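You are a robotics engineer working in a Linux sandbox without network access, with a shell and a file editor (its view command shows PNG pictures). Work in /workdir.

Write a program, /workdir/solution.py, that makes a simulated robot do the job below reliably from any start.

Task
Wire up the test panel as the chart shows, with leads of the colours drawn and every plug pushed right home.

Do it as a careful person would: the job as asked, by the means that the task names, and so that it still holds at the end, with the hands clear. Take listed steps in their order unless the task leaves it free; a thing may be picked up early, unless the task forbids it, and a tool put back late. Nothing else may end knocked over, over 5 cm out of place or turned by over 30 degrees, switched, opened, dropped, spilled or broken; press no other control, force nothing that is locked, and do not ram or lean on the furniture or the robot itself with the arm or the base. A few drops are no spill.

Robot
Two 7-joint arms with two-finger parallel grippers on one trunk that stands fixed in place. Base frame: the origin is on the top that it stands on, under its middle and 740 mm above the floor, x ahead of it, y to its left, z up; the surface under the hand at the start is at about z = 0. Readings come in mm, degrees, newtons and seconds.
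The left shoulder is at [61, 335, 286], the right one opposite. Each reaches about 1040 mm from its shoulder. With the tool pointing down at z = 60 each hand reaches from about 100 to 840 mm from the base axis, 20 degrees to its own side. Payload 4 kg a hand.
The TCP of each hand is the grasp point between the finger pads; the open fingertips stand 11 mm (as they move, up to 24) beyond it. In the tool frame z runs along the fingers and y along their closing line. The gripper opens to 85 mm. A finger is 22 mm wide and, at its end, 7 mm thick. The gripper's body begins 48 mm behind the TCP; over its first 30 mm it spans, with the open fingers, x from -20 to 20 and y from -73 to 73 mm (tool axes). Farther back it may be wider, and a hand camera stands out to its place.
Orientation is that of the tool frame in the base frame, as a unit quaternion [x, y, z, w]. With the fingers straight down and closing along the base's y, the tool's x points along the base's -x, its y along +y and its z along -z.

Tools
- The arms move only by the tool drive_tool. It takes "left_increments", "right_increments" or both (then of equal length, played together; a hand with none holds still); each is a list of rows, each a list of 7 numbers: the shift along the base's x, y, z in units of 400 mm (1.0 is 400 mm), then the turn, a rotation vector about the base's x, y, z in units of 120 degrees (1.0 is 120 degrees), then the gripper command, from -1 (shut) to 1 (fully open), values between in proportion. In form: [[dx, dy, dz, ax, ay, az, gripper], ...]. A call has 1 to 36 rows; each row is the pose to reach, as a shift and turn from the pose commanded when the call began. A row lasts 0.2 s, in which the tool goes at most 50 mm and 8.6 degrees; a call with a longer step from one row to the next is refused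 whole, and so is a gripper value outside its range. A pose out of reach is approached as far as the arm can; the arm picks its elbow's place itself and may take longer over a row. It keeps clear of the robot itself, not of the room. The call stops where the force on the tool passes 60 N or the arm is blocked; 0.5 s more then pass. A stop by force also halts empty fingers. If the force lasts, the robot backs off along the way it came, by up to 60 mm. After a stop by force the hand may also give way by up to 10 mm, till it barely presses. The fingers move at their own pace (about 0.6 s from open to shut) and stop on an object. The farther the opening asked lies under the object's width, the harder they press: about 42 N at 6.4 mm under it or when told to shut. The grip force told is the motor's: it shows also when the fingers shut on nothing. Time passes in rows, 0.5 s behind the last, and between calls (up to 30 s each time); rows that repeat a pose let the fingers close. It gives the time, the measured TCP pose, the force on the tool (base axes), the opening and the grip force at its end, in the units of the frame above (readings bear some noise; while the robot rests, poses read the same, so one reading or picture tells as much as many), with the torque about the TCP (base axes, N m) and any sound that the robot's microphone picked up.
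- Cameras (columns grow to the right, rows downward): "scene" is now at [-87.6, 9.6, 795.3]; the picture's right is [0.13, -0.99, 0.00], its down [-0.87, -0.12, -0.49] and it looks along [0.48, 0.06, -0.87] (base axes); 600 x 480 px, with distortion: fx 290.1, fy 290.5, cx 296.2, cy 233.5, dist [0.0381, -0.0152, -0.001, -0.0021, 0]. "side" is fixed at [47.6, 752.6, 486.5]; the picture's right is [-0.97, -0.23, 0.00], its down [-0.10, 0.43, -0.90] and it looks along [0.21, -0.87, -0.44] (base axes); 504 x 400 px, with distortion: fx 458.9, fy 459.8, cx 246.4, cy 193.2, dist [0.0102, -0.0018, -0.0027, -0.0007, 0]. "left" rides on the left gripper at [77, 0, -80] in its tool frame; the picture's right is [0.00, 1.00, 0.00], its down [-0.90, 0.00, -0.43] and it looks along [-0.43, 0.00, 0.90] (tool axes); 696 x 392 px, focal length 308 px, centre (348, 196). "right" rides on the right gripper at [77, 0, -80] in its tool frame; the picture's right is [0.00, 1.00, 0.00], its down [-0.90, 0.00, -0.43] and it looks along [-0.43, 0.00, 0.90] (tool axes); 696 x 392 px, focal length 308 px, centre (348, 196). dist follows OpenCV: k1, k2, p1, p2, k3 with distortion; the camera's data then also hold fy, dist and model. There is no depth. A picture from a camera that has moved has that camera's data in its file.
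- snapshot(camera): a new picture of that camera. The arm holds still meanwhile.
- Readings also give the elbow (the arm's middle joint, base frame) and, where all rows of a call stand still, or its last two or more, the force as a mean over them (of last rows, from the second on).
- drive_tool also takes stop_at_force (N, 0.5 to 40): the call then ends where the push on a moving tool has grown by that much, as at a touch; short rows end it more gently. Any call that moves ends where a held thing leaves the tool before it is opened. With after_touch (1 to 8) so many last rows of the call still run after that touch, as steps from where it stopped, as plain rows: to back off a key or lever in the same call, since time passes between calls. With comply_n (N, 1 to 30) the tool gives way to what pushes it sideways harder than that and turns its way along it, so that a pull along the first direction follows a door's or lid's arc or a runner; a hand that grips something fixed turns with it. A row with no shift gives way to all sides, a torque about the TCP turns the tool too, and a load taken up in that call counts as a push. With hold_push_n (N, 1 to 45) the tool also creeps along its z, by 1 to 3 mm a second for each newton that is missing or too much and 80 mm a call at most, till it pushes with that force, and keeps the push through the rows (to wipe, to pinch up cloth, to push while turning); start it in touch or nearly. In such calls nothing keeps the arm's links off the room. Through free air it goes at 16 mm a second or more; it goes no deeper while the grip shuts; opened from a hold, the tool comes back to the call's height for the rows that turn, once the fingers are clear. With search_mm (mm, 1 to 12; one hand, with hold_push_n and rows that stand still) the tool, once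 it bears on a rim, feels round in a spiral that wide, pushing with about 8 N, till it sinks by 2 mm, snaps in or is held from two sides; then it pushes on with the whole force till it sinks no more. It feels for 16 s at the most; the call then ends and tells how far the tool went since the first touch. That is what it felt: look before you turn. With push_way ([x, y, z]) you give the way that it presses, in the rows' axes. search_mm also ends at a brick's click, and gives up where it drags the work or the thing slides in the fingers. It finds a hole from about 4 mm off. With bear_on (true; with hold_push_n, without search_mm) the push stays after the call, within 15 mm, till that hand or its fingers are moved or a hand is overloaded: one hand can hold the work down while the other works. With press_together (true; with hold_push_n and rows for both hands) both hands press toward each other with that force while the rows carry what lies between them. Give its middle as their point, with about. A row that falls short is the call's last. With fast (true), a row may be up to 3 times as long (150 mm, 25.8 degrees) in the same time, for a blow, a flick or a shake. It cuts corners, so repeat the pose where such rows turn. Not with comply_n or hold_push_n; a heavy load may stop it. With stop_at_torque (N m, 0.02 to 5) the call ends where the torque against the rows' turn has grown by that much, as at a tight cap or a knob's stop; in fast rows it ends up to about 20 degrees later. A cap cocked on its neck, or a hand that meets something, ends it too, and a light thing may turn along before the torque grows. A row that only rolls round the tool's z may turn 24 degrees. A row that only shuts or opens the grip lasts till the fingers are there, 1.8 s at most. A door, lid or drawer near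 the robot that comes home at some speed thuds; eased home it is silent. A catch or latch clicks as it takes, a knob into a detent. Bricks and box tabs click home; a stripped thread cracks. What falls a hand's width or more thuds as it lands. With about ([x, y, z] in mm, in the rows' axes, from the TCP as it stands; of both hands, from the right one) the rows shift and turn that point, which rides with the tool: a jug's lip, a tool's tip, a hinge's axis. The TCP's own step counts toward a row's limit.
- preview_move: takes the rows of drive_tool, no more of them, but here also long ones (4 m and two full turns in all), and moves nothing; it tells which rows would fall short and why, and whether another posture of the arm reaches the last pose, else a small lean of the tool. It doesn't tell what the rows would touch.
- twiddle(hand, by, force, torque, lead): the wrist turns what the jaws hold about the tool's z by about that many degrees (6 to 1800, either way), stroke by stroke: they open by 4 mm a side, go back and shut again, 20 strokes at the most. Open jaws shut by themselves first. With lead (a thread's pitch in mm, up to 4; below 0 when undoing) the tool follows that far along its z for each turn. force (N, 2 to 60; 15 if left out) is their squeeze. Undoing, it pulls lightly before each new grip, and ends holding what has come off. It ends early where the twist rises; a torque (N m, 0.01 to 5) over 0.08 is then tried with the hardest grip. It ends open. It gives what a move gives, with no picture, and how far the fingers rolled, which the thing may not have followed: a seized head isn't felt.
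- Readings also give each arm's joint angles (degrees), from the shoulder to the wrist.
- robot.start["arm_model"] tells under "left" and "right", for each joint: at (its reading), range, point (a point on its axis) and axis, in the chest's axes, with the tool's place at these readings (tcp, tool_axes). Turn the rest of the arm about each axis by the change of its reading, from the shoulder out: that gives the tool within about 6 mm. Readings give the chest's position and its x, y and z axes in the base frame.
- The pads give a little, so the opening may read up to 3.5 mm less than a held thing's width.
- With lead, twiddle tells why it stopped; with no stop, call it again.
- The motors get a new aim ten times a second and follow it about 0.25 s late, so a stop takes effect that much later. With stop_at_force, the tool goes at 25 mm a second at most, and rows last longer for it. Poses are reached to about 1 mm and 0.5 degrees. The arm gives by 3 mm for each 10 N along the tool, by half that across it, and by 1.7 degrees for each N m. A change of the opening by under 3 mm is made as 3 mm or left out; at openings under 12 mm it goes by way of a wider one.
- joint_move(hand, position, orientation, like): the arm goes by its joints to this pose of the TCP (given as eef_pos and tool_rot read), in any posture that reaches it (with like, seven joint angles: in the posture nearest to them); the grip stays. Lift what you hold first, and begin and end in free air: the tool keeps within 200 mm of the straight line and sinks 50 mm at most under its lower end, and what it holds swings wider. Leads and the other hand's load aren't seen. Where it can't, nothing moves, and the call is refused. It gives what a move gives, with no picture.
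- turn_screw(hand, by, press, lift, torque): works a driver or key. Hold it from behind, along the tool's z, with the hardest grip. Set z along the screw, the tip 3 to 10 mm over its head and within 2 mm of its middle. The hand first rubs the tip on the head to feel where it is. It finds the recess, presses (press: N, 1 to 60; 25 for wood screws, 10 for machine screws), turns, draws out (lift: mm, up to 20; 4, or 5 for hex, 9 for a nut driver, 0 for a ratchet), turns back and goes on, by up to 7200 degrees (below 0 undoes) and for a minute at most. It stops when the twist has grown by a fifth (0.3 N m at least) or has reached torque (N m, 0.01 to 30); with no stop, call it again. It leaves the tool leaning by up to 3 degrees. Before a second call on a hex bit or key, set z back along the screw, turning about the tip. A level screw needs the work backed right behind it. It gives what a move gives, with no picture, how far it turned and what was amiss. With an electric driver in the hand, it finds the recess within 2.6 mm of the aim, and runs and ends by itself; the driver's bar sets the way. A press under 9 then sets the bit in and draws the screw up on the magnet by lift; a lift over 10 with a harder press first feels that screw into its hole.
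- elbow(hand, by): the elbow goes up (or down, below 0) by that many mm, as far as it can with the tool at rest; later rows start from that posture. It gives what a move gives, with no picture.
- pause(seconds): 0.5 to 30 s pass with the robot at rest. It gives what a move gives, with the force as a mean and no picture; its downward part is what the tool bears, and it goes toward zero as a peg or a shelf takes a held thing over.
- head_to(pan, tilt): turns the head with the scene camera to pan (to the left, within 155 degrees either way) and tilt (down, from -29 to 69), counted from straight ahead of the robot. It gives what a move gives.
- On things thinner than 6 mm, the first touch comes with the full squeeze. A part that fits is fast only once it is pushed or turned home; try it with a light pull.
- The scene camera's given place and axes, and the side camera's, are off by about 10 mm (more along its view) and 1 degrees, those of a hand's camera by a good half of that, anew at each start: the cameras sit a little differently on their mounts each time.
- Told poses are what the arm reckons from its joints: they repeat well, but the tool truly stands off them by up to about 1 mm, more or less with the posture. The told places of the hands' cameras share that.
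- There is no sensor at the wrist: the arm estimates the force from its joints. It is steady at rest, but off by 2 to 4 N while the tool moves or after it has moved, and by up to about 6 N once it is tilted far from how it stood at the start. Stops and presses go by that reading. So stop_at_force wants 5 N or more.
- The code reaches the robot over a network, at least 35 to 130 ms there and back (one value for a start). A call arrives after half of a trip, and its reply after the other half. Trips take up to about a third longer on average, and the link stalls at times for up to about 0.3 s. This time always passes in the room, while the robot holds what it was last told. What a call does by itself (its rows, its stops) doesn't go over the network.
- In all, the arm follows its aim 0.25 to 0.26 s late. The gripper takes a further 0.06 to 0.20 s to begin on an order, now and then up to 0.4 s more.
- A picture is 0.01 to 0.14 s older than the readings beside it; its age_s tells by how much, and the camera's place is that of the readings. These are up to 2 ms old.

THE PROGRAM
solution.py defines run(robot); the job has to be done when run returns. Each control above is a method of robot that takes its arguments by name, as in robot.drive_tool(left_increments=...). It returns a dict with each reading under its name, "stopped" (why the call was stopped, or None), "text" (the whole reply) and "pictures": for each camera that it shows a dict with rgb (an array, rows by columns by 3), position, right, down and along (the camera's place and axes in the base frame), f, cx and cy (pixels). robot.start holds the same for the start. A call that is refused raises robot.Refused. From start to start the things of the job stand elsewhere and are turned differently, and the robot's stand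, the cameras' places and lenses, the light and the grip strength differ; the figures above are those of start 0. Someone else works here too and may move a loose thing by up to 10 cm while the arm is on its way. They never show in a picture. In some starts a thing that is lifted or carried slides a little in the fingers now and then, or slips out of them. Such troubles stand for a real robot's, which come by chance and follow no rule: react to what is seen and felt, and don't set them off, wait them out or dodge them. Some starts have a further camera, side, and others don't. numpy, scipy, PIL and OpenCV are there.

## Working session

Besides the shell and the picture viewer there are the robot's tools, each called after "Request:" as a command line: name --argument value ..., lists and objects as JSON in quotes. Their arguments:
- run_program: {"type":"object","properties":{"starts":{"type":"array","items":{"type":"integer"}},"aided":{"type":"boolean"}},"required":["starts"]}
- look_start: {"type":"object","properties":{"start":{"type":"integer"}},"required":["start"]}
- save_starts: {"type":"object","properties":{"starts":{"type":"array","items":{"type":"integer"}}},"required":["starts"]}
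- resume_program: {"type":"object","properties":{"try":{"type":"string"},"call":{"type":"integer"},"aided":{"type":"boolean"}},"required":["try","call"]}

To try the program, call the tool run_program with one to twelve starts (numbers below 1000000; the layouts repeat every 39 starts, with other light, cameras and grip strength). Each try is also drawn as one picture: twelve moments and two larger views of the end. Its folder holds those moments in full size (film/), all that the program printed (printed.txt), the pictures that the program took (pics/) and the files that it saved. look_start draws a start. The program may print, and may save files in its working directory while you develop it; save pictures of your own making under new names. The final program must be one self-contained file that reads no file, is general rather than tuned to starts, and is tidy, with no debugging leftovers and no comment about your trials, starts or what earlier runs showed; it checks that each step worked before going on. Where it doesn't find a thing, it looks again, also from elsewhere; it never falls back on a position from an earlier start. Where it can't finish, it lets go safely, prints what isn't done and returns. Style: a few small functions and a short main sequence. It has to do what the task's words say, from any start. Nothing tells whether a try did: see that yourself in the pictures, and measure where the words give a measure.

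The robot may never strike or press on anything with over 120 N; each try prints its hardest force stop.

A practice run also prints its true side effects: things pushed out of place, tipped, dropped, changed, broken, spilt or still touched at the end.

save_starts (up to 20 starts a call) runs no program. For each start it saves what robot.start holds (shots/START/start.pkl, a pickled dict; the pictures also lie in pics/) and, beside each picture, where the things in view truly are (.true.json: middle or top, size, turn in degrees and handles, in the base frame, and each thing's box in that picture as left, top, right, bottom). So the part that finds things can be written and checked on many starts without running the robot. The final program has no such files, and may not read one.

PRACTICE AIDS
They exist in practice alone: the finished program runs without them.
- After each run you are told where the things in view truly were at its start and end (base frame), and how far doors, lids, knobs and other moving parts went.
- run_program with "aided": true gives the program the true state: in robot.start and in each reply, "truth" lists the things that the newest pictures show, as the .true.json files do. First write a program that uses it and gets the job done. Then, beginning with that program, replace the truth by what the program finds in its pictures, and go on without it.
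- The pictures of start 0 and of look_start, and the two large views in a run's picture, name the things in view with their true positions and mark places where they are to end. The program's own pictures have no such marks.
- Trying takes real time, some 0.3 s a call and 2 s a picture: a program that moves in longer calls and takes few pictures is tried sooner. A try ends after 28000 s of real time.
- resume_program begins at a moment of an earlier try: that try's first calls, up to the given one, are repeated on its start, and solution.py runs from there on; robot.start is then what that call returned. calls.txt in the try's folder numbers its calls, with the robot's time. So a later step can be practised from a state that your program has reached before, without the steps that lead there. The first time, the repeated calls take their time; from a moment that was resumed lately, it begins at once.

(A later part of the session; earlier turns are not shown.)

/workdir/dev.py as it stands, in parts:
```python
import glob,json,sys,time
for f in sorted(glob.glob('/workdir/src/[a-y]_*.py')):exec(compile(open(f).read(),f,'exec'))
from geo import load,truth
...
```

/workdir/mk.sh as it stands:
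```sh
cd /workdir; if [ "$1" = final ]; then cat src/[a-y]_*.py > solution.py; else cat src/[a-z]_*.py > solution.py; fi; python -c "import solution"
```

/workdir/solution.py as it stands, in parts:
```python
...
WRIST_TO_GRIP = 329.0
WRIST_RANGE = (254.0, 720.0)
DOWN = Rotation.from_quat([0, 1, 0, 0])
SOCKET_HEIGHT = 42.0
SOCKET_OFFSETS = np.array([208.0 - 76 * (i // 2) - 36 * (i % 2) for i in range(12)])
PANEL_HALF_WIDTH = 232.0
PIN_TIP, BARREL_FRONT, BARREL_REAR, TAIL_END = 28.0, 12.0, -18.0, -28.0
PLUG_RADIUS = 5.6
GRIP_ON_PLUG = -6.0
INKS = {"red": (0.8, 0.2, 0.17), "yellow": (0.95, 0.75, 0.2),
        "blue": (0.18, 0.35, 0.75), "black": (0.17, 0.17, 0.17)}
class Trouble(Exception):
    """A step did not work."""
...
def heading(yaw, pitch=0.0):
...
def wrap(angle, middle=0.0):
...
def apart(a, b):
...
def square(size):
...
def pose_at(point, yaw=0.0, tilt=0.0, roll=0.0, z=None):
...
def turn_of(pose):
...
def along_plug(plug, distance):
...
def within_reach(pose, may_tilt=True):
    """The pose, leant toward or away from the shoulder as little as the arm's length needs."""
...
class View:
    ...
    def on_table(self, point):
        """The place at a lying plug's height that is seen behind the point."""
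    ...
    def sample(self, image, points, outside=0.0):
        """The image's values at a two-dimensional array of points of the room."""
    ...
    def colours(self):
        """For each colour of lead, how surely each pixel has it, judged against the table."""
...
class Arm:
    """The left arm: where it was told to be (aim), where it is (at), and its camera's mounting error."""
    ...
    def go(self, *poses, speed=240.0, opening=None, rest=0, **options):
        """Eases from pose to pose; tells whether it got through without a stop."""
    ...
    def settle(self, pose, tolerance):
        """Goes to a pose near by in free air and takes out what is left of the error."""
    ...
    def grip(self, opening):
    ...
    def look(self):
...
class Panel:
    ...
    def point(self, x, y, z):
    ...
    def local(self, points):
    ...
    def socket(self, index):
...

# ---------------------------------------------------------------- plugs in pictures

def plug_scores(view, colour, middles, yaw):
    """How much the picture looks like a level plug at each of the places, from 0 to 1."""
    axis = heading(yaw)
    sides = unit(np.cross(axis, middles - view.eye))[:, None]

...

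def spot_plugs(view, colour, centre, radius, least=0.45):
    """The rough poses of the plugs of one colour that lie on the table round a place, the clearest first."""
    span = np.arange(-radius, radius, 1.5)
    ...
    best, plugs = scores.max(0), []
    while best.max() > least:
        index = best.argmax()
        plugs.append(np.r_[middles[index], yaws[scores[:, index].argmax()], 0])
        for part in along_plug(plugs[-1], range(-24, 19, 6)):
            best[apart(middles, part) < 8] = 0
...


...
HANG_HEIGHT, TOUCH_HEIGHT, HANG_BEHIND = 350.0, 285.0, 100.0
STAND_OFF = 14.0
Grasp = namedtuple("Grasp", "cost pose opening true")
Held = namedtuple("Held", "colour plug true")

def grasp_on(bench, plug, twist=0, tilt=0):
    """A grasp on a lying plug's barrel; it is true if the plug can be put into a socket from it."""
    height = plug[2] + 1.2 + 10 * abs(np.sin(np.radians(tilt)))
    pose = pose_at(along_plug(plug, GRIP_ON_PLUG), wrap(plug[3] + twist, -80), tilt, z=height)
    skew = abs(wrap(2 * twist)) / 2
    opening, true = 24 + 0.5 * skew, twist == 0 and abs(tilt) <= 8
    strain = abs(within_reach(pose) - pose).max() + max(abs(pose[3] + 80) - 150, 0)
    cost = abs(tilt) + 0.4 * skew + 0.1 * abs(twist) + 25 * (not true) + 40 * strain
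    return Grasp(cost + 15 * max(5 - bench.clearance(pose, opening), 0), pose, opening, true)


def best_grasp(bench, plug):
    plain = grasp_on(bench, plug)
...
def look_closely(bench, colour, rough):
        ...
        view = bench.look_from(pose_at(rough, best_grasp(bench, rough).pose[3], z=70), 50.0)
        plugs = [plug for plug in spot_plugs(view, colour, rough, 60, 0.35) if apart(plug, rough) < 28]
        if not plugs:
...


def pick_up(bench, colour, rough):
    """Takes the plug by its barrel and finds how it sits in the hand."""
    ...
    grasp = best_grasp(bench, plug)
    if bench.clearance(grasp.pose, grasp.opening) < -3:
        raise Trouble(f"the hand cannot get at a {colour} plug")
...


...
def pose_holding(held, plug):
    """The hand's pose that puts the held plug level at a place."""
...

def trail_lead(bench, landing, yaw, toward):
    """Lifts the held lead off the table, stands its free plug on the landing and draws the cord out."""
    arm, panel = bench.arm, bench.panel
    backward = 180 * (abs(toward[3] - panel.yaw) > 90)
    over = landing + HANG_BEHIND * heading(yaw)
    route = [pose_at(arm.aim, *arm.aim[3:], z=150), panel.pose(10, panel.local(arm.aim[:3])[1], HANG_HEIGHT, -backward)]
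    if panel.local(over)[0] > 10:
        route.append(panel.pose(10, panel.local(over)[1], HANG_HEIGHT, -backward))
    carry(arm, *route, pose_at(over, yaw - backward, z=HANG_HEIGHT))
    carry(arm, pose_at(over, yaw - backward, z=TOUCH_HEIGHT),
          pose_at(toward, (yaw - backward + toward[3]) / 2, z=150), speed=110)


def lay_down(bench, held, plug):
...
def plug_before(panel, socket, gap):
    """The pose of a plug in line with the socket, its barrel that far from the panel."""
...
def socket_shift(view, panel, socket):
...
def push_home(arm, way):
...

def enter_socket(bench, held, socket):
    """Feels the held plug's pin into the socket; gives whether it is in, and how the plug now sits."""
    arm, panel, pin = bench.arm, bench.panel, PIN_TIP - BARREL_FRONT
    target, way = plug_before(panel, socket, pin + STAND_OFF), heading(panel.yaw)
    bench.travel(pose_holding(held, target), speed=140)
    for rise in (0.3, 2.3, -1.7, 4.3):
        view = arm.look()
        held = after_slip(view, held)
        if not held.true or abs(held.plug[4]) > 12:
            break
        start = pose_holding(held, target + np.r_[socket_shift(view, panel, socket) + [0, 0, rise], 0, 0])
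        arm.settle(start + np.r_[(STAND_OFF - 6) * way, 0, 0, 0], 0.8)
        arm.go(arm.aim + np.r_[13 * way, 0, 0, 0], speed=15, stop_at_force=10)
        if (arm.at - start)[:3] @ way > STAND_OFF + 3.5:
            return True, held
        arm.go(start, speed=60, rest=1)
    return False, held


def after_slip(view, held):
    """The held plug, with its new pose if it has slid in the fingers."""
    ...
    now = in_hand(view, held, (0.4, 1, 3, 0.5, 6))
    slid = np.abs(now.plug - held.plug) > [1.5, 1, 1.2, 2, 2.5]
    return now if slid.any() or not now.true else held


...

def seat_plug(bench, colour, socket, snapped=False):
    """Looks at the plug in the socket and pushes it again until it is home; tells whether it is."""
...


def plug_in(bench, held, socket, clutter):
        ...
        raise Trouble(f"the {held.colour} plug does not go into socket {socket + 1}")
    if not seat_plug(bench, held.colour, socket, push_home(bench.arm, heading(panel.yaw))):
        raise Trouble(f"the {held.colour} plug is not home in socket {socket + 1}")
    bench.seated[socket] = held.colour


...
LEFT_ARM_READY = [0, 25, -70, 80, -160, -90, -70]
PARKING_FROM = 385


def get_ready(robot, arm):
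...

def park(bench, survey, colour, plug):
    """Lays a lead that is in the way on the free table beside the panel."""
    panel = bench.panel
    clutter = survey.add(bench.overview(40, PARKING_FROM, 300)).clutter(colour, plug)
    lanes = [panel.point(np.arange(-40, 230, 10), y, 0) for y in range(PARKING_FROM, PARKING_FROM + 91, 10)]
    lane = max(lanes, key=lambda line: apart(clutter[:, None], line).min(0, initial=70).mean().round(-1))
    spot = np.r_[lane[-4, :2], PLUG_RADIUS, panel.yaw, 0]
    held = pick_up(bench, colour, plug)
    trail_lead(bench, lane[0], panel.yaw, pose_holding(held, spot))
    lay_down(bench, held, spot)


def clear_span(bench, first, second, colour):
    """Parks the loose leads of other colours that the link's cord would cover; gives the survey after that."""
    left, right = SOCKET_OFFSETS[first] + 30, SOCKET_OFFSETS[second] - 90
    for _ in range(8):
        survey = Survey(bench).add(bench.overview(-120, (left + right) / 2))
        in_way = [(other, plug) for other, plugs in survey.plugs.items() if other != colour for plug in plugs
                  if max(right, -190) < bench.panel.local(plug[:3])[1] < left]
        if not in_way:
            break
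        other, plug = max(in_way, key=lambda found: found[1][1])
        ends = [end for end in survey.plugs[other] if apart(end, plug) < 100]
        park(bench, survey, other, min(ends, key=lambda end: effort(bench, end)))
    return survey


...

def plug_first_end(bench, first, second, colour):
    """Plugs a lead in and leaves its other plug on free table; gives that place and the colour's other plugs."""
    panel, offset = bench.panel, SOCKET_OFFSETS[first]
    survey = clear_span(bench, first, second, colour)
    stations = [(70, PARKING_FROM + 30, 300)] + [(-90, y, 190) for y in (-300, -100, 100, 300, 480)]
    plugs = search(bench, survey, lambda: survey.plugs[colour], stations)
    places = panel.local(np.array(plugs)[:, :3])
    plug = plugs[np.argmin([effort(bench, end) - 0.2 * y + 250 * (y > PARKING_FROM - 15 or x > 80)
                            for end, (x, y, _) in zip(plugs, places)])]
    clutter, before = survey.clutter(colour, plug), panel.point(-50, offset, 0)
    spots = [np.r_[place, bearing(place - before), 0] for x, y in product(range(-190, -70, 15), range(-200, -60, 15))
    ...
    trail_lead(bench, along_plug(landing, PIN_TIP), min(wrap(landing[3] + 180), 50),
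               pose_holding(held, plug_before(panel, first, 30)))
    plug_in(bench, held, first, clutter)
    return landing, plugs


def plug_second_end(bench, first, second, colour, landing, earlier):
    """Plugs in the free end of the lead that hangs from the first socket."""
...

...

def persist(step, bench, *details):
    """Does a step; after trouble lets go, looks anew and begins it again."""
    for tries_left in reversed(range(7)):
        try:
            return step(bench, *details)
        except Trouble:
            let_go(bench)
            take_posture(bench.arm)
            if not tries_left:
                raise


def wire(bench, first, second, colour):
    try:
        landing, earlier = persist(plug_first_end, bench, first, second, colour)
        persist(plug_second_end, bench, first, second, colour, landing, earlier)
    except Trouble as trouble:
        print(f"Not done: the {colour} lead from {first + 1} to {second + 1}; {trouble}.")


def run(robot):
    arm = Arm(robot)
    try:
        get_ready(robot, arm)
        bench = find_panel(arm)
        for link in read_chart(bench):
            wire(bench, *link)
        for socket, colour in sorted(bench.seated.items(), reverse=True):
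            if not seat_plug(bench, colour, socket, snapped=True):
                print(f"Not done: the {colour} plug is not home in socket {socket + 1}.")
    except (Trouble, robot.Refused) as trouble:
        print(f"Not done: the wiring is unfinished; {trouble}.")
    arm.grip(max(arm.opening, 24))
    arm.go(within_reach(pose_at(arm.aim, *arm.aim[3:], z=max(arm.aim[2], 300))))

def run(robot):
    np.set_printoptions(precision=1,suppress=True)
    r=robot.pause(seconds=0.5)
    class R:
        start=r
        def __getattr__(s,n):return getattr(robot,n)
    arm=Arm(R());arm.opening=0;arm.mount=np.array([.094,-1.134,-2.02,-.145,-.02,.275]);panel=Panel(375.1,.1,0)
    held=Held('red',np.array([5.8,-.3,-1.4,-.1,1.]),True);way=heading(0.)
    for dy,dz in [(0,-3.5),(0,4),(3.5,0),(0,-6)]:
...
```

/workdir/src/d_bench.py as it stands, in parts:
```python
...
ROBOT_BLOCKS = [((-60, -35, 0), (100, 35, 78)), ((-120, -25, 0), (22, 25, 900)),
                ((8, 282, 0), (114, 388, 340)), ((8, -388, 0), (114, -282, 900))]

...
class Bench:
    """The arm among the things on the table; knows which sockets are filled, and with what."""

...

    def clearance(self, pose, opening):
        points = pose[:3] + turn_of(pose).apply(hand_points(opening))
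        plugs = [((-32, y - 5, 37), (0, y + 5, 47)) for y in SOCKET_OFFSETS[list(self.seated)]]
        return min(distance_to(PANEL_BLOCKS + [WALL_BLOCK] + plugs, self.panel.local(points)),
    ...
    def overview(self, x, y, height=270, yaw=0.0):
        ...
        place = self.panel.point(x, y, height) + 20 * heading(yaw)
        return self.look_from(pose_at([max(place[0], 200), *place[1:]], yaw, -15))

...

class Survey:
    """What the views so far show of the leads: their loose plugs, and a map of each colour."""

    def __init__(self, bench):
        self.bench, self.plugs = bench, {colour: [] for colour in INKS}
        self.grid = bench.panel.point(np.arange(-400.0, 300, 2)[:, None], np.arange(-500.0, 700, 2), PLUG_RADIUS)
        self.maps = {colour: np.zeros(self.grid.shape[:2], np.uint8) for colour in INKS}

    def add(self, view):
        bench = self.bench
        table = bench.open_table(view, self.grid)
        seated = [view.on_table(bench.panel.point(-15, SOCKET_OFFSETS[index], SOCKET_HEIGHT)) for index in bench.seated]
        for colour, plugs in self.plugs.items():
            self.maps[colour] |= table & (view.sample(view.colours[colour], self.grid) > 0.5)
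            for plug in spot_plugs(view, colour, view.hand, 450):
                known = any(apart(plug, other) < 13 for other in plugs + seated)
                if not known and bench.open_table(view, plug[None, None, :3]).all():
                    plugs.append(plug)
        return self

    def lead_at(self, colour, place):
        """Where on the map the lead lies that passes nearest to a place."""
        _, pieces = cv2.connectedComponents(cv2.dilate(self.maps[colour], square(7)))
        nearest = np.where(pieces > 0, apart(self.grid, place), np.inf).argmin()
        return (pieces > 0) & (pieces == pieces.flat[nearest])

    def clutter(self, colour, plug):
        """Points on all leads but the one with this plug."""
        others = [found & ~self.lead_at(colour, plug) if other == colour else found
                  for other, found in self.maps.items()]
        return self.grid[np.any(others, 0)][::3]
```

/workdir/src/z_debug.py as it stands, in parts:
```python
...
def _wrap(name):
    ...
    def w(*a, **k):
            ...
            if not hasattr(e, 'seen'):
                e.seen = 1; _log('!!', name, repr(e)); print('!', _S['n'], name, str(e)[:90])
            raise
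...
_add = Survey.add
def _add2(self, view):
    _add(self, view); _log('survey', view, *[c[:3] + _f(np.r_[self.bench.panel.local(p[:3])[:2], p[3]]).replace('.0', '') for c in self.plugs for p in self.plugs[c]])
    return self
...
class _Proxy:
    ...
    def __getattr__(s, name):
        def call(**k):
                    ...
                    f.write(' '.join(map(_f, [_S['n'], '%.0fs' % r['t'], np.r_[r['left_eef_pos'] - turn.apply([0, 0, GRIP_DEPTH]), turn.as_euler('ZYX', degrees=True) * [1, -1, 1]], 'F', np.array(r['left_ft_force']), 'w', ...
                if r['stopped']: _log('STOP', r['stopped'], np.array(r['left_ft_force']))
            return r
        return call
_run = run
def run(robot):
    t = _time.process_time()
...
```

View /workdir/runs/010_start1/film.png

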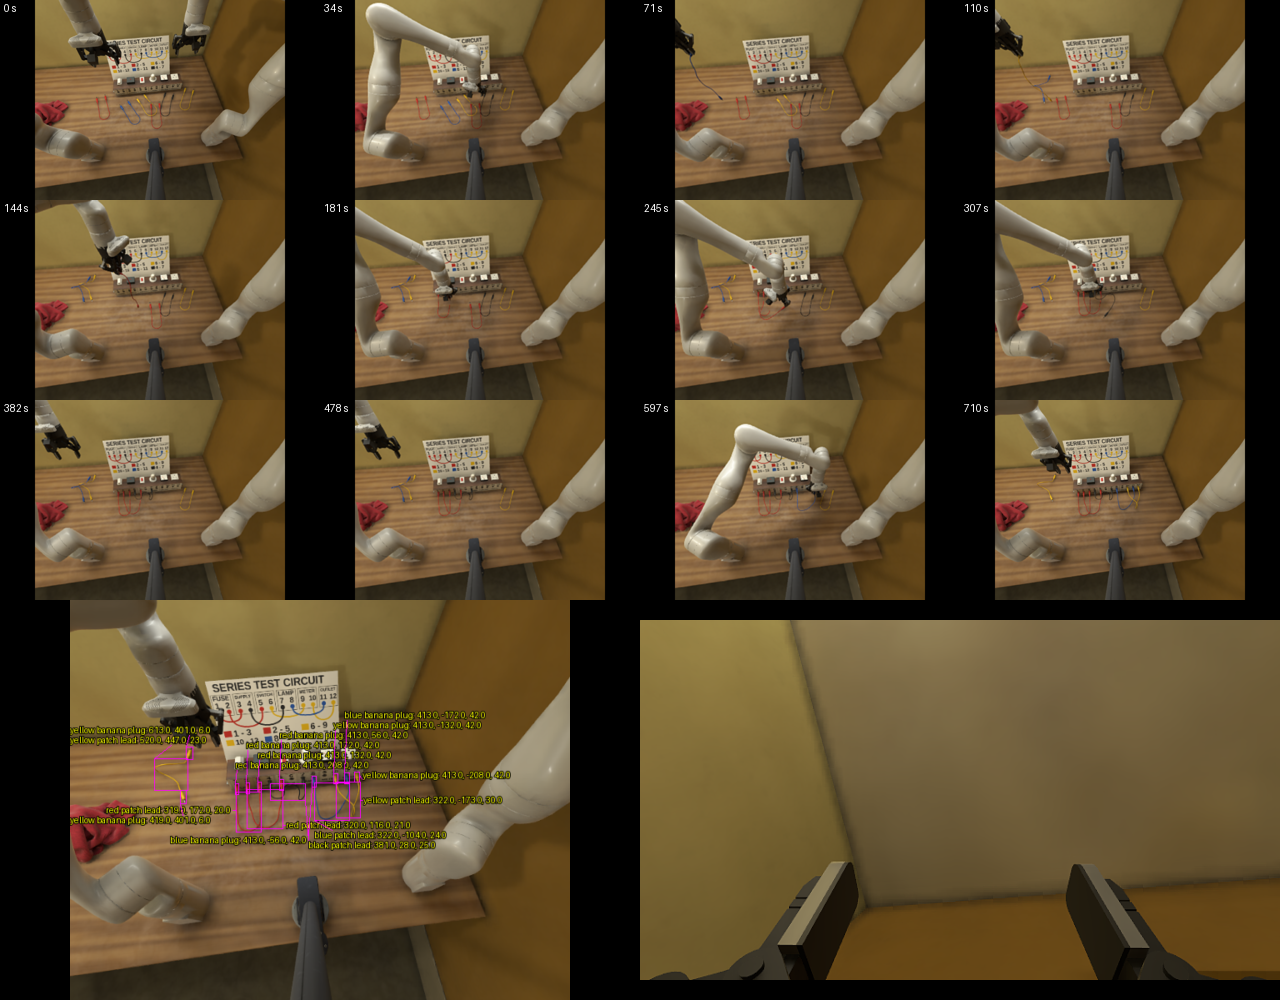

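```bash
cd /workdir && cp -r src src_v1 && cat > ed.py <<'E'
def sub(f,a,b):
    p='/workdir/src/'+f+'.py';t=open(p).read();assert t.count(a)==1,(f,a,t.count(a));open(p,'w').write(t.replace(a,b))
def fn(f,name,new):
    import re
    p='/workdir/src/'+f+'.py';t=open(p).read()
    m=re.search(r'^( *)(def|class) '+name+r'\b.*?\n(?=\n+(?! \1)\1?\S|\n*\Z)',t,re.S|re.M);assert m,name
    open(p,'w').write(t[:m.start()]+new.lstrip('\n')+(t[m.end():] if new else t[m.end():].lstrip('\n')))
E
cat > e1.py <<'E'
from ed import *
sub('a_base','PANEL_HALF_WIDTH = 232.0\n','')
sub('a_base','(254.0, 720.0)','(254.0, 724.0)')
sub('c_plugs','The rough poses of the plugs of one colour that lie on the table round a place, the clearest first.','The rough pose and the score of each plug of one colour that lies on the table round a place.')
sub('c_plugs','''        plugs.append(np.r_[middles[index], yaws[scores[:, index].argmax()], 0])
        for part in along_plug(plugs[-1], range(-24, 19, 6)):''','''        plug = np.r_[middles[index], yaws[scores[:, index].argmax()], 0]
        plugs.append((plug, best[index]))
        for part in along_plug(plug, range(-24, 19, 6)):''')
sub('c_plugs','radius, least=0.45)','radius)')
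sub('c_plugs','best.max() > least','best.max() > FAINT')
sub('c_plugs','''in pictures

''','''in pictures

FAINT, CLEAR = 0.33, 0.6


''')
sub('d_bench','((8, -388, 0), (114, -282, 900))','((-10, -405, 0), (132, -265, 900))')
sub('d_bench','((-32, y - 5, 37), (0, y + 5, 47))','((-32, y - 5, 34), (0, y + 5, 48))')
fn('d_bench','Survey','''
class Survey:
    """What the views so far show of the leads: sightings of loose plugs, and a map of each colour."""

    def __init__(self, bench):
        self.bench, self.sightings = bench, {colour: [] for colour in INKS}
        self.grid = bench.panel.point(np.arange(-400.0, 300, 2)[:, None], np.arange(-500.0, 700, 2), PLUG_RADIUS)
        self.maps = {colour: np.zeros(self.grid.shape[:2], np.uint8) for colour in INKS}

    def add(self, *station):
        """Takes in the view from a station; black counts for less in the shadow at the panel's foot."""
        bench, view = self.bench, self.bench.overview(*station)
        table = bench.open_table(view, self.grid)
        seated = [view.on_table(bench.panel.point(-15, SOCKET_OFFSETS[index], SOCKET_HEIGHT)) for index in bench.seated]
        for colour in INKS:
            self.maps[colour] |= table & (view.sample(view.colours[colour], self.grid) > 0.5)
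            for plug, score in spot_plugs(view, colour, view.hand, 450):
                x, y, _ = bench.panel.local(plug[:3])
                shadow = colour == "black" and x > -25 and abs(y) < 260
                if bench.open_table(view, plug[None, None, :3]).all() and all(apart(plug, at) > 13 for at in seated):
                    self.sightings[colour].append((plug, score - 0.35 * shadow))
        return self

    def plugs(self, colour, least=CLEAR):
        """The loose plugs of a colour; each failure to pick one up makes it less sure."""
        return [plug for plug, score in self.sightings[colour] if score - 0.12 * self.bench.failed(plug) > least]

    def search(self, colour, stations, wanted=lambda plug: True):
        """Looks from one station after another until wanted plugs show clearly; else gives the likeliest."""
        for station in stations:
            if not any(map(wanted, self.plugs(colour))):
                self.add(*station)
        for least in np.arange(CLEAR, 0.15, -0.1):
            if plugs := list(filter(wanted, self.plugs(colour, least))):
                return plugs
        raise Trouble(f"no loose {colour} plug is to be found")

    def lead_at(self, colour, place):
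        """Where on the map the lead lies that passes nearest to a place."""
        _, pieces = cv2.connectedComponents(cv2.dilate(self.maps[colour], square(7)))
        nearest = np.where(pieces > 0, apart(self.grid, place), np.inf).argmin()
        return (pieces > 0) & (pieces == pieces.flat[nearest])

    def clutter(self, colour, plug):
        """Points on all leads but the one with this plug."""
        others = [found & ~self.lead_at(colour, plug) if other == colour else found
                  for other, found in self.maps.items()]
        return self.grid[np.any(others, 0)][::3]
''')
sub('d_bench','''    def clearance(self''','''    def failed(self, plug):
        return sum(apart(plug, place) < 15 for place in self.failures)

    def clearance(self''')
sub('d_bench','knows which sockets are filled, and with what.','knows the filled sockets and where a grasp came to nothing.')
fn('e_handle','grasp_on','''
def grasp_on(bench, plug, twist=0, tilt=0):
    """A grasp on a lying plug's barrel; it is true if the plug can be put into a socket from it."""
    pose = within_reach(pose_at(along_plug(plug, GRIP_ON_PLUG), wrap(plug[3] + twist, -80), tilt), may_tilt=False)
    strain = abs(within_reach(pose) - pose).max() + max(abs(pose[3] + 80) - 150, 0)
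    skew, roll = abs(wrap(2 * twist)) / 2, abs(pose[5])
    opening, true = max(24 - roll, 18) + 0.5 * skew, twist == 0 and abs(tilt) <= 8
    dip = np.sin(np.radians([abs(tilt), roll])) @ [11, opening / 2 + 7]
    pose[:3] += turn_of(pose).apply([0, 0, max(dip - 0.5, 1.2)])
    cost = (1.5 * abs(tilt) + roll) * (1 + 0.05 * skew) + 0.4 * skew + 0.1 * abs(twist) + 25 * (not true)
    return Grasp(cost + 40 * strain + 15 * max(5 - bench.clearance(pose, opening), 0), pose, opening, true)
''')
fn('e_handle','effort','''
def effort(survey, colour, plug):
    """How awkward a plug is to pick up, counting the leads round it and the failures at its place."""
    room = apart(survey.clutter(colour, plug), along_plug(plug, GRIP_ON_PLUG)).min(initial=22)
    return best_grasp(survey.bench, plug).cost + 3 * (22 - room) + 80 * survey.bench.failed(plug)
''')
sub('e_handle','[plug for plug in spot_plugs(view, colour, rough, 60, 0.35)','[plug for plug, _ in spot_plugs(view, colour, rough, 60)')
sub('e_handle','grasp.opening) < -3:','grasp.opening) < -1.5:')
fn('e_handle','carry','''
def carry(arm, *poses, speed=160.0, **options):
    if not arm.go(*map(within_reach, poses), speed=speed, rest=3, **options) or arm.width < 6:
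        raise Trouble(f"a plug was not brought to its place: {arm.reply['stopped']}")
''')
fn('e_handle','trail_lead','''
def trail_lead(bench, landing, yaw, toward):
    """Gently lifts the held lead off the table, stands its free plug on the landing and draws the cord out."""
    arm, way_x = bench.arm, max(bench.panel.origin[0] - 60, 260)
    backward = 180 * (abs(toward[3] - bench.panel.yaw) > 90)
    over = landing + HANG_BEHIND * heading(yaw)
    carry(arm, pose_at(arm.aim, *arm.aim[3:], z=150), pose_at([way_x, arm.aim[1], HANG_HEIGHT], -backward),
          stop_at_force=15)
    carry(arm, pose_at([way_x, over[1], HANG_HEIGHT], -backward), pose_at(over, yaw - backward, z=HANG_HEIGHT))
    carry(arm, pose_at(over, yaw - backward, z=TOUCH_HEIGHT),
          pose_at(toward, (yaw - backward + toward[3]) / 2, z=150), speed=110)
''')
fn('e_handle','enter_socket','''
def enter_socket(bench, held, socket):
    """Feels the held plug's pin into the socket; gives whether it is in, and how the plug now sits."""
    arm, panel = bench.arm, bench.panel
    target, way = plug_before(panel, socket, PIN_TIP - BARREL_FRONT + STAND_OFF), heading(panel.yaw)
    bench.travel(pose_holding(held, target), speed=140)
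    view = arm.look()
    held = after_slip(view, held)
    if not held.true or abs(held.plug[4]) > 14:
        return False, held
    start = pose_holding(held, target + np.r_[socket_shift(view, panel, socket) + [0, 0, 0.3], 0, 0])
    arm.settle(start + np.r_[(STAND_OFF - 6) * way, 0, 0, 0], 0.8)
    entered = arm.go(arm.aim + np.r_[13 * way, 0, 0, 0], speed=15, stop_at_force=10)
    if not entered and arm.width > 6:
        arm.go(arm.aim, hold_push_n=9, search_mm=7, push_way=way.tolist())
    if arm.width > 6 and (arm.at - start)[:3] @ way > STAND_OFF + (2 if entered else 5):
        return True, held
    arm.go(start, speed=60, rest=1)
    return False, after_slip(arm.look(), held)
''')
sub('e_handle','[1.5, 1, 1.2, 2, 2.5]','[1.5, 1.5, 2.5, 2, 4.5]')
fn('e_handle','seat_plug','''
def seat_plug(bench, colour, socket, snapped=True):
    """Looks at the plug in the socket and pushes it again until it is home; gives the gap that is left."""
    arm, gap = bench.arm, seat_gap(bench, colour, socket)
    for _ in range(3):
        if gap is None or snapped and gap < HOME_GAP:
            break
        pose = pose_holding(Held(colour, np.r_[9.0, 0, 0, 0, 0], True), plug_before(bench.panel, socket, gap))
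        arm.go(pose + [0, 0, 22, 0, 0, 0], opening=24)
        arm.go(pose, speed=40, stop_at_force=10)
        arm.grip(0)
        push_home(arm, heading(bench.panel.yaw))
        snapped, gap = True, seat_gap(bench, colour, socket)
    return gap
''')
sub('e_handle','STAND_OFF = 14.0','STAND_OFF, HOME_GAP = 14.0, 2.0')
sub('e_handle','''    if not seat_plug(bench, held.colour, socket, push_home(bench.arm, heading(panel.yaw))):
        raise Trouble(f"the {held.colour} plug is not home in socket {socket + 1}")
    bench.seated[socket] = held.colour''','''    snapped = push_home(bench.arm, heading(panel.yaw))
    if seat_plug(bench, held.colour, socket, snapped) is None and not snapped:
        raise Trouble(f"the {held.colour} plug does not stay in socket {socket + 1}")
    bench.seated[socket] = held.colour''')
fn('f_task','park','''
def park(bench, survey, colour, plug):
    """Lays a lead that is in the way on the free table beside the panel."""
    def room(lane):
        free = apart(clutter[:, None], lane).min(0, initial=65)
        return free.mean() + free[:7].min() + free[-7:].min() - 0.2 * lane[0, 1]

    panel = bench.panel
    clutter = survey.add(40, PARKING_FROM, 300).clutter(colour, plug)
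    lane = max((panel.point(np.arange(-40, 230, 10), PARKING_FROM + y, 0) for y in range(0, 91, 10)), key=room)
    spot = np.r_[lane[-4, :2], PLUG_RADIUS, panel.yaw, 0]
    held = pick_up(bench, colour, plug)
    trail_lead(bench, lane[0], panel.yaw, pose_holding(held, spot))
    lay_down(bench, held, spot)
''')
fn('f_task','clear_span','''
def clear_span(bench, first, second, colour):
    """Parks the loose leads of other colours that the link's cord would cover."""
    left, right = SOCKET_OFFSETS[first] + 30, SOCKET_OFFSETS[second] - 90
    for _ in range(4):
        survey = Survey(bench).add(-120, (left + right) / 2)
        in_way = [(other, plug) for other in INKS if other != colour for plug in survey.plugs(other)
                  if max(right, -190) < bench.panel.local(plug[:3])[1] < left]
        if not in_way:
            break
        other, plug = min(in_way, key=lambda found: found[1][1])
        ends = [end for end in survey.plugs(other) if apart(end, plug) < 100]
        park(bench, survey, other, min(ends, key=lambda end: effort(survey, other, end)))
''')
fn('f_task','search','')
sub('f_task','''    survey = clear_span(bench, first, second, colour)
    stations = [(70, PARKING_FROM + 30, 300)] + [(-90, y, 190) for y in (-300, -100, 100, 300, 480)]
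    plugs = search(bench, survey, lambda: survey.plugs[colour], stations)
    places = panel.local(np.array(plugs)[:, :3])
    plug = plugs[np.argmin([effort(bench, end) - 0.2 * y + 250 * (y > PARKING_FROM - 15 or x > 80)
                            for end, (x, y, _) in zip(plugs, places)])]
''','''    plug = min(survey.search(colour, [(-120, offset - 90)] + ALL_OVER), key=cost)
''')
sub('f_task','''def plug_first_end(bench, first, second, colour):
    """Plugs a lead in and leaves its other plug on free table; gives that place and the colour's other plugs."""
    panel, offset = bench.panel, SOCKET_OFFSETS[first]
''','''def plug_first_end(bench, socket, colour):
    """Plugs a lead in and leaves its other plug on free table; gives that place and where such plugs lay before."""
    def cost(end):
        x, y, _ = panel.local(end[:3])
        return effort(survey, colour, end) - 0.2 * y + 250 * (y > PARKING_FROM - 30 and x > -40)

    survey, panel, offset = Survey(bench), bench.panel, SOCKET_OFFSETS[socket]
''')
sub('f_task','''plug_before(panel, first, 30)))
    plug_in(bench, held, first, clutter)
    return landing, plugs''','''plug_before(panel, socket, 30)))
    plug_in(bench, held, socket, clutter)
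    return landing, survey.plugs(colour, 0)''')
fn('f_task','plug_second_end','''
def plug_second_end(bench, first, socket, landing, earlier):
    """Plugs in the free end of the lead that hangs from the first socket."""
    def doubt(plug):
        lead = survey.grid[survey.lead_at(colour, bench.panel.point(-50, SOCKET_OFFSETS[first], 0))]
        unmoved = any(apart(plug, other) < 10 and abs(wrap(plug[3] - other[3])) < 25 for other in earlier)
        return apart(plug, landing) + 150 * (apart(lead, plug).min(initial=99) > 10) + 200 * unmoved

    survey, colour, (x, y, _) = Survey(bench), bench.seated[first], bench.panel.local(landing[:3])
    stations = [(-120, y + 50, 230), (x, y, 150, -30), (-90, SOCKET_OFFSETS[first], 150, 20), (-200, y, 270)]
    plug = min(survey.search(colour, stations, lambda end: doubt(end) < 350), key=doubt)
    plug_in(bench, pick_up(bench, colour, plug), socket, survey.clutter(colour, plug))
''')
sub('f_task','PARKING_FROM = 385\n','PARKING_FROM = 385\nALL_OVER = [(70, PARKING_FROM + 30, 300)] + [(-90, y, 190) for y in (-300, -100, 100, 300, 480)]\n')
fn('f_task','persist','''
def persist(step, bench, *details):
    """Does a step; after trouble lets go and begins it anew. Gives its result, or None if it never works."""
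    for _ in range(6):
        try:
            return step(bench, *details)
        except Trouble as trouble:
            print(f"Trying again: {trouble}.")
            let_go(bench)
            take_posture(bench.arm)
    return None
''')
fn('f_task','wire','''
def wire(bench, first, second, colour):
    """Does what is still missing of a link."""
    if second in bench.seated:
        first, second = second, first
    hints = bench.panel.point(-90, SOCKET_OFFSETS[second], 0), []
    if first not in bench.seated:
        persist(clear_span, bench, first, second, colour)
        hints = persist(plug_first_end, bench, first, colour)
    if hints and second not in bench.seated:
        persist(plug_second_end, bench, first, second, *hints)


def inspect(bench):
    """Looks at each plug in the panel once more; gives the sockets whose plug is home."""
    gaps = {socket: seat_plug(bench, bench.seated[socket], socket) for socket in sorted(bench.seated, reverse=True)}
    bench.seated = {socket: colour for socket, colour in bench.seated.items() if gaps[socket] is not None}
    return {socket for socket in bench.seated if gaps[socket] < HOME_GAP}


def wire_all(bench, links):
    """Wires the links and checks them, in a few rounds; gives those that are not done."""
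    for _ in range(3):
        for link in links:
            wire(bench, *link)
        home = persist(inspect, bench) or set()
        undone = [link for link in links if not home.issuperset(link[:2])]
        if not undone:
            break
    return undone
''')
fn('f_task','run','''
def run(robot):
    arm = Arm(robot)
    try:
        get_ready(robot, arm)
        bench = find_panel(arm)
        for first, second, colour in wire_all(bench, read_chart(bench)):
            print(f"Not done: the {colour} lead from socket {first + 1} to socket {second + 1}.")
    except (Trouble, robot.Refused) as trouble:
        print(f"Not done: the wiring is unfinished; {trouble}.")
    arm.grip(max(arm.opening, 24))
    arm.go(within_reach(pose_at(arm.aim, *arm.aim[3:], z=max(arm.aim[2], 300))))
''')
sub('z_debug','''def _add2(self, view):
    _add(self, view); _log('survey', view, *[c[:3] + _f(np.r_[self.bench.panel.local(p[:3])[:2], p[3]]).replace('.0', '') for c in self.plugs for p in self.plugs[c]])''','''def _add2(self, *st):
    k = {c: len(v) for c, v in self.sightings.items()}
    _add(self, *st); _log('survey', *['%s(%d %d %d %d)' % (c[:3], *self.bench.panel.local(p[:3])[:2], p[3], 100 * s) for c in k for p, s in self.sightings[c][k[c]:] if s > .4])''')
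sub('z_debug',"; print('!', _S['n'], name, str(e)[:90])","")
sub('z_debug',"_log('STOP', r['stopped'], ","_log('STOP', r['stopped'][28:75], ")
sub('z_debug',"_run = run\n","_print = print\ndef print(*a):\n    _S['p'] = _S.get('p', 0) + 1\n    if _S['p'] < 4 or not a[0].startswith('Try'): _print(a[0][-700:], *a[1:])\n_run = run\n")
E
python e1.py && sh mk.sh && python -m pyflakes solution.py; diff <(grep -h -E "^ *(def|class) " src_v1/[a-f]*.py) <(grep -h -E "^ *(def|class) " src/[a-f]*.py); tail -c 50 src/d_bench.py | od -c | tail -3
```

```text
52c52
< def spot_plugs(view, colour, centre, radius, least=0.45):
---
> def spot_plugs(view, colour, centre, radius):
63a64
>     def failed(self, plug):
74c75,77
<     def add(self, view):
---
>     def add(self, *station):
>     def plugs(self, colour, least=CLEAR):
>     def search(self, colour, stations, wanted=lambda plug: True):
79c82
< def effort(bench, plug):
---
> def effort(survey, colour, plug):
86c89
< def carry(arm, *poses, speed=160.0):
---
> def carry(arm, *poses, speed=160.0, **options):
95c98
< def seat_plug(bench, colour, socket, snapped=False):
---
> def seat_plug(bench, colour, socket, snapped=True):
101a105
>     def room(lane):
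103,105c107,109
< def search(bench, survey, wanted, stations):
< def plug_first_end(bench, first, second, colour):
< def plug_second_end(bench, first, second, colour, landing, earlier):
---
> def plug_first_end(bench, socket, colour):
>     def cost(end):
> def plug_second_end(bench, first, socket, landing, earlier):
109a114,115
> def inspect(bench):
> def wire_all(bench, links):
0000040   t   h   e   r   s   ,       0   )   ]   [   :   :   3   ]  \n
0000060  \n  \n
0000062
python3.13: No module named pyflakes
```

```bash
cd /workdir && python - <<'E'
from ed import *
sub('d_bench','max(place[0], 200)','max(place[0], 215)')
E
sh mk.sh
```

```text
(no output)
```

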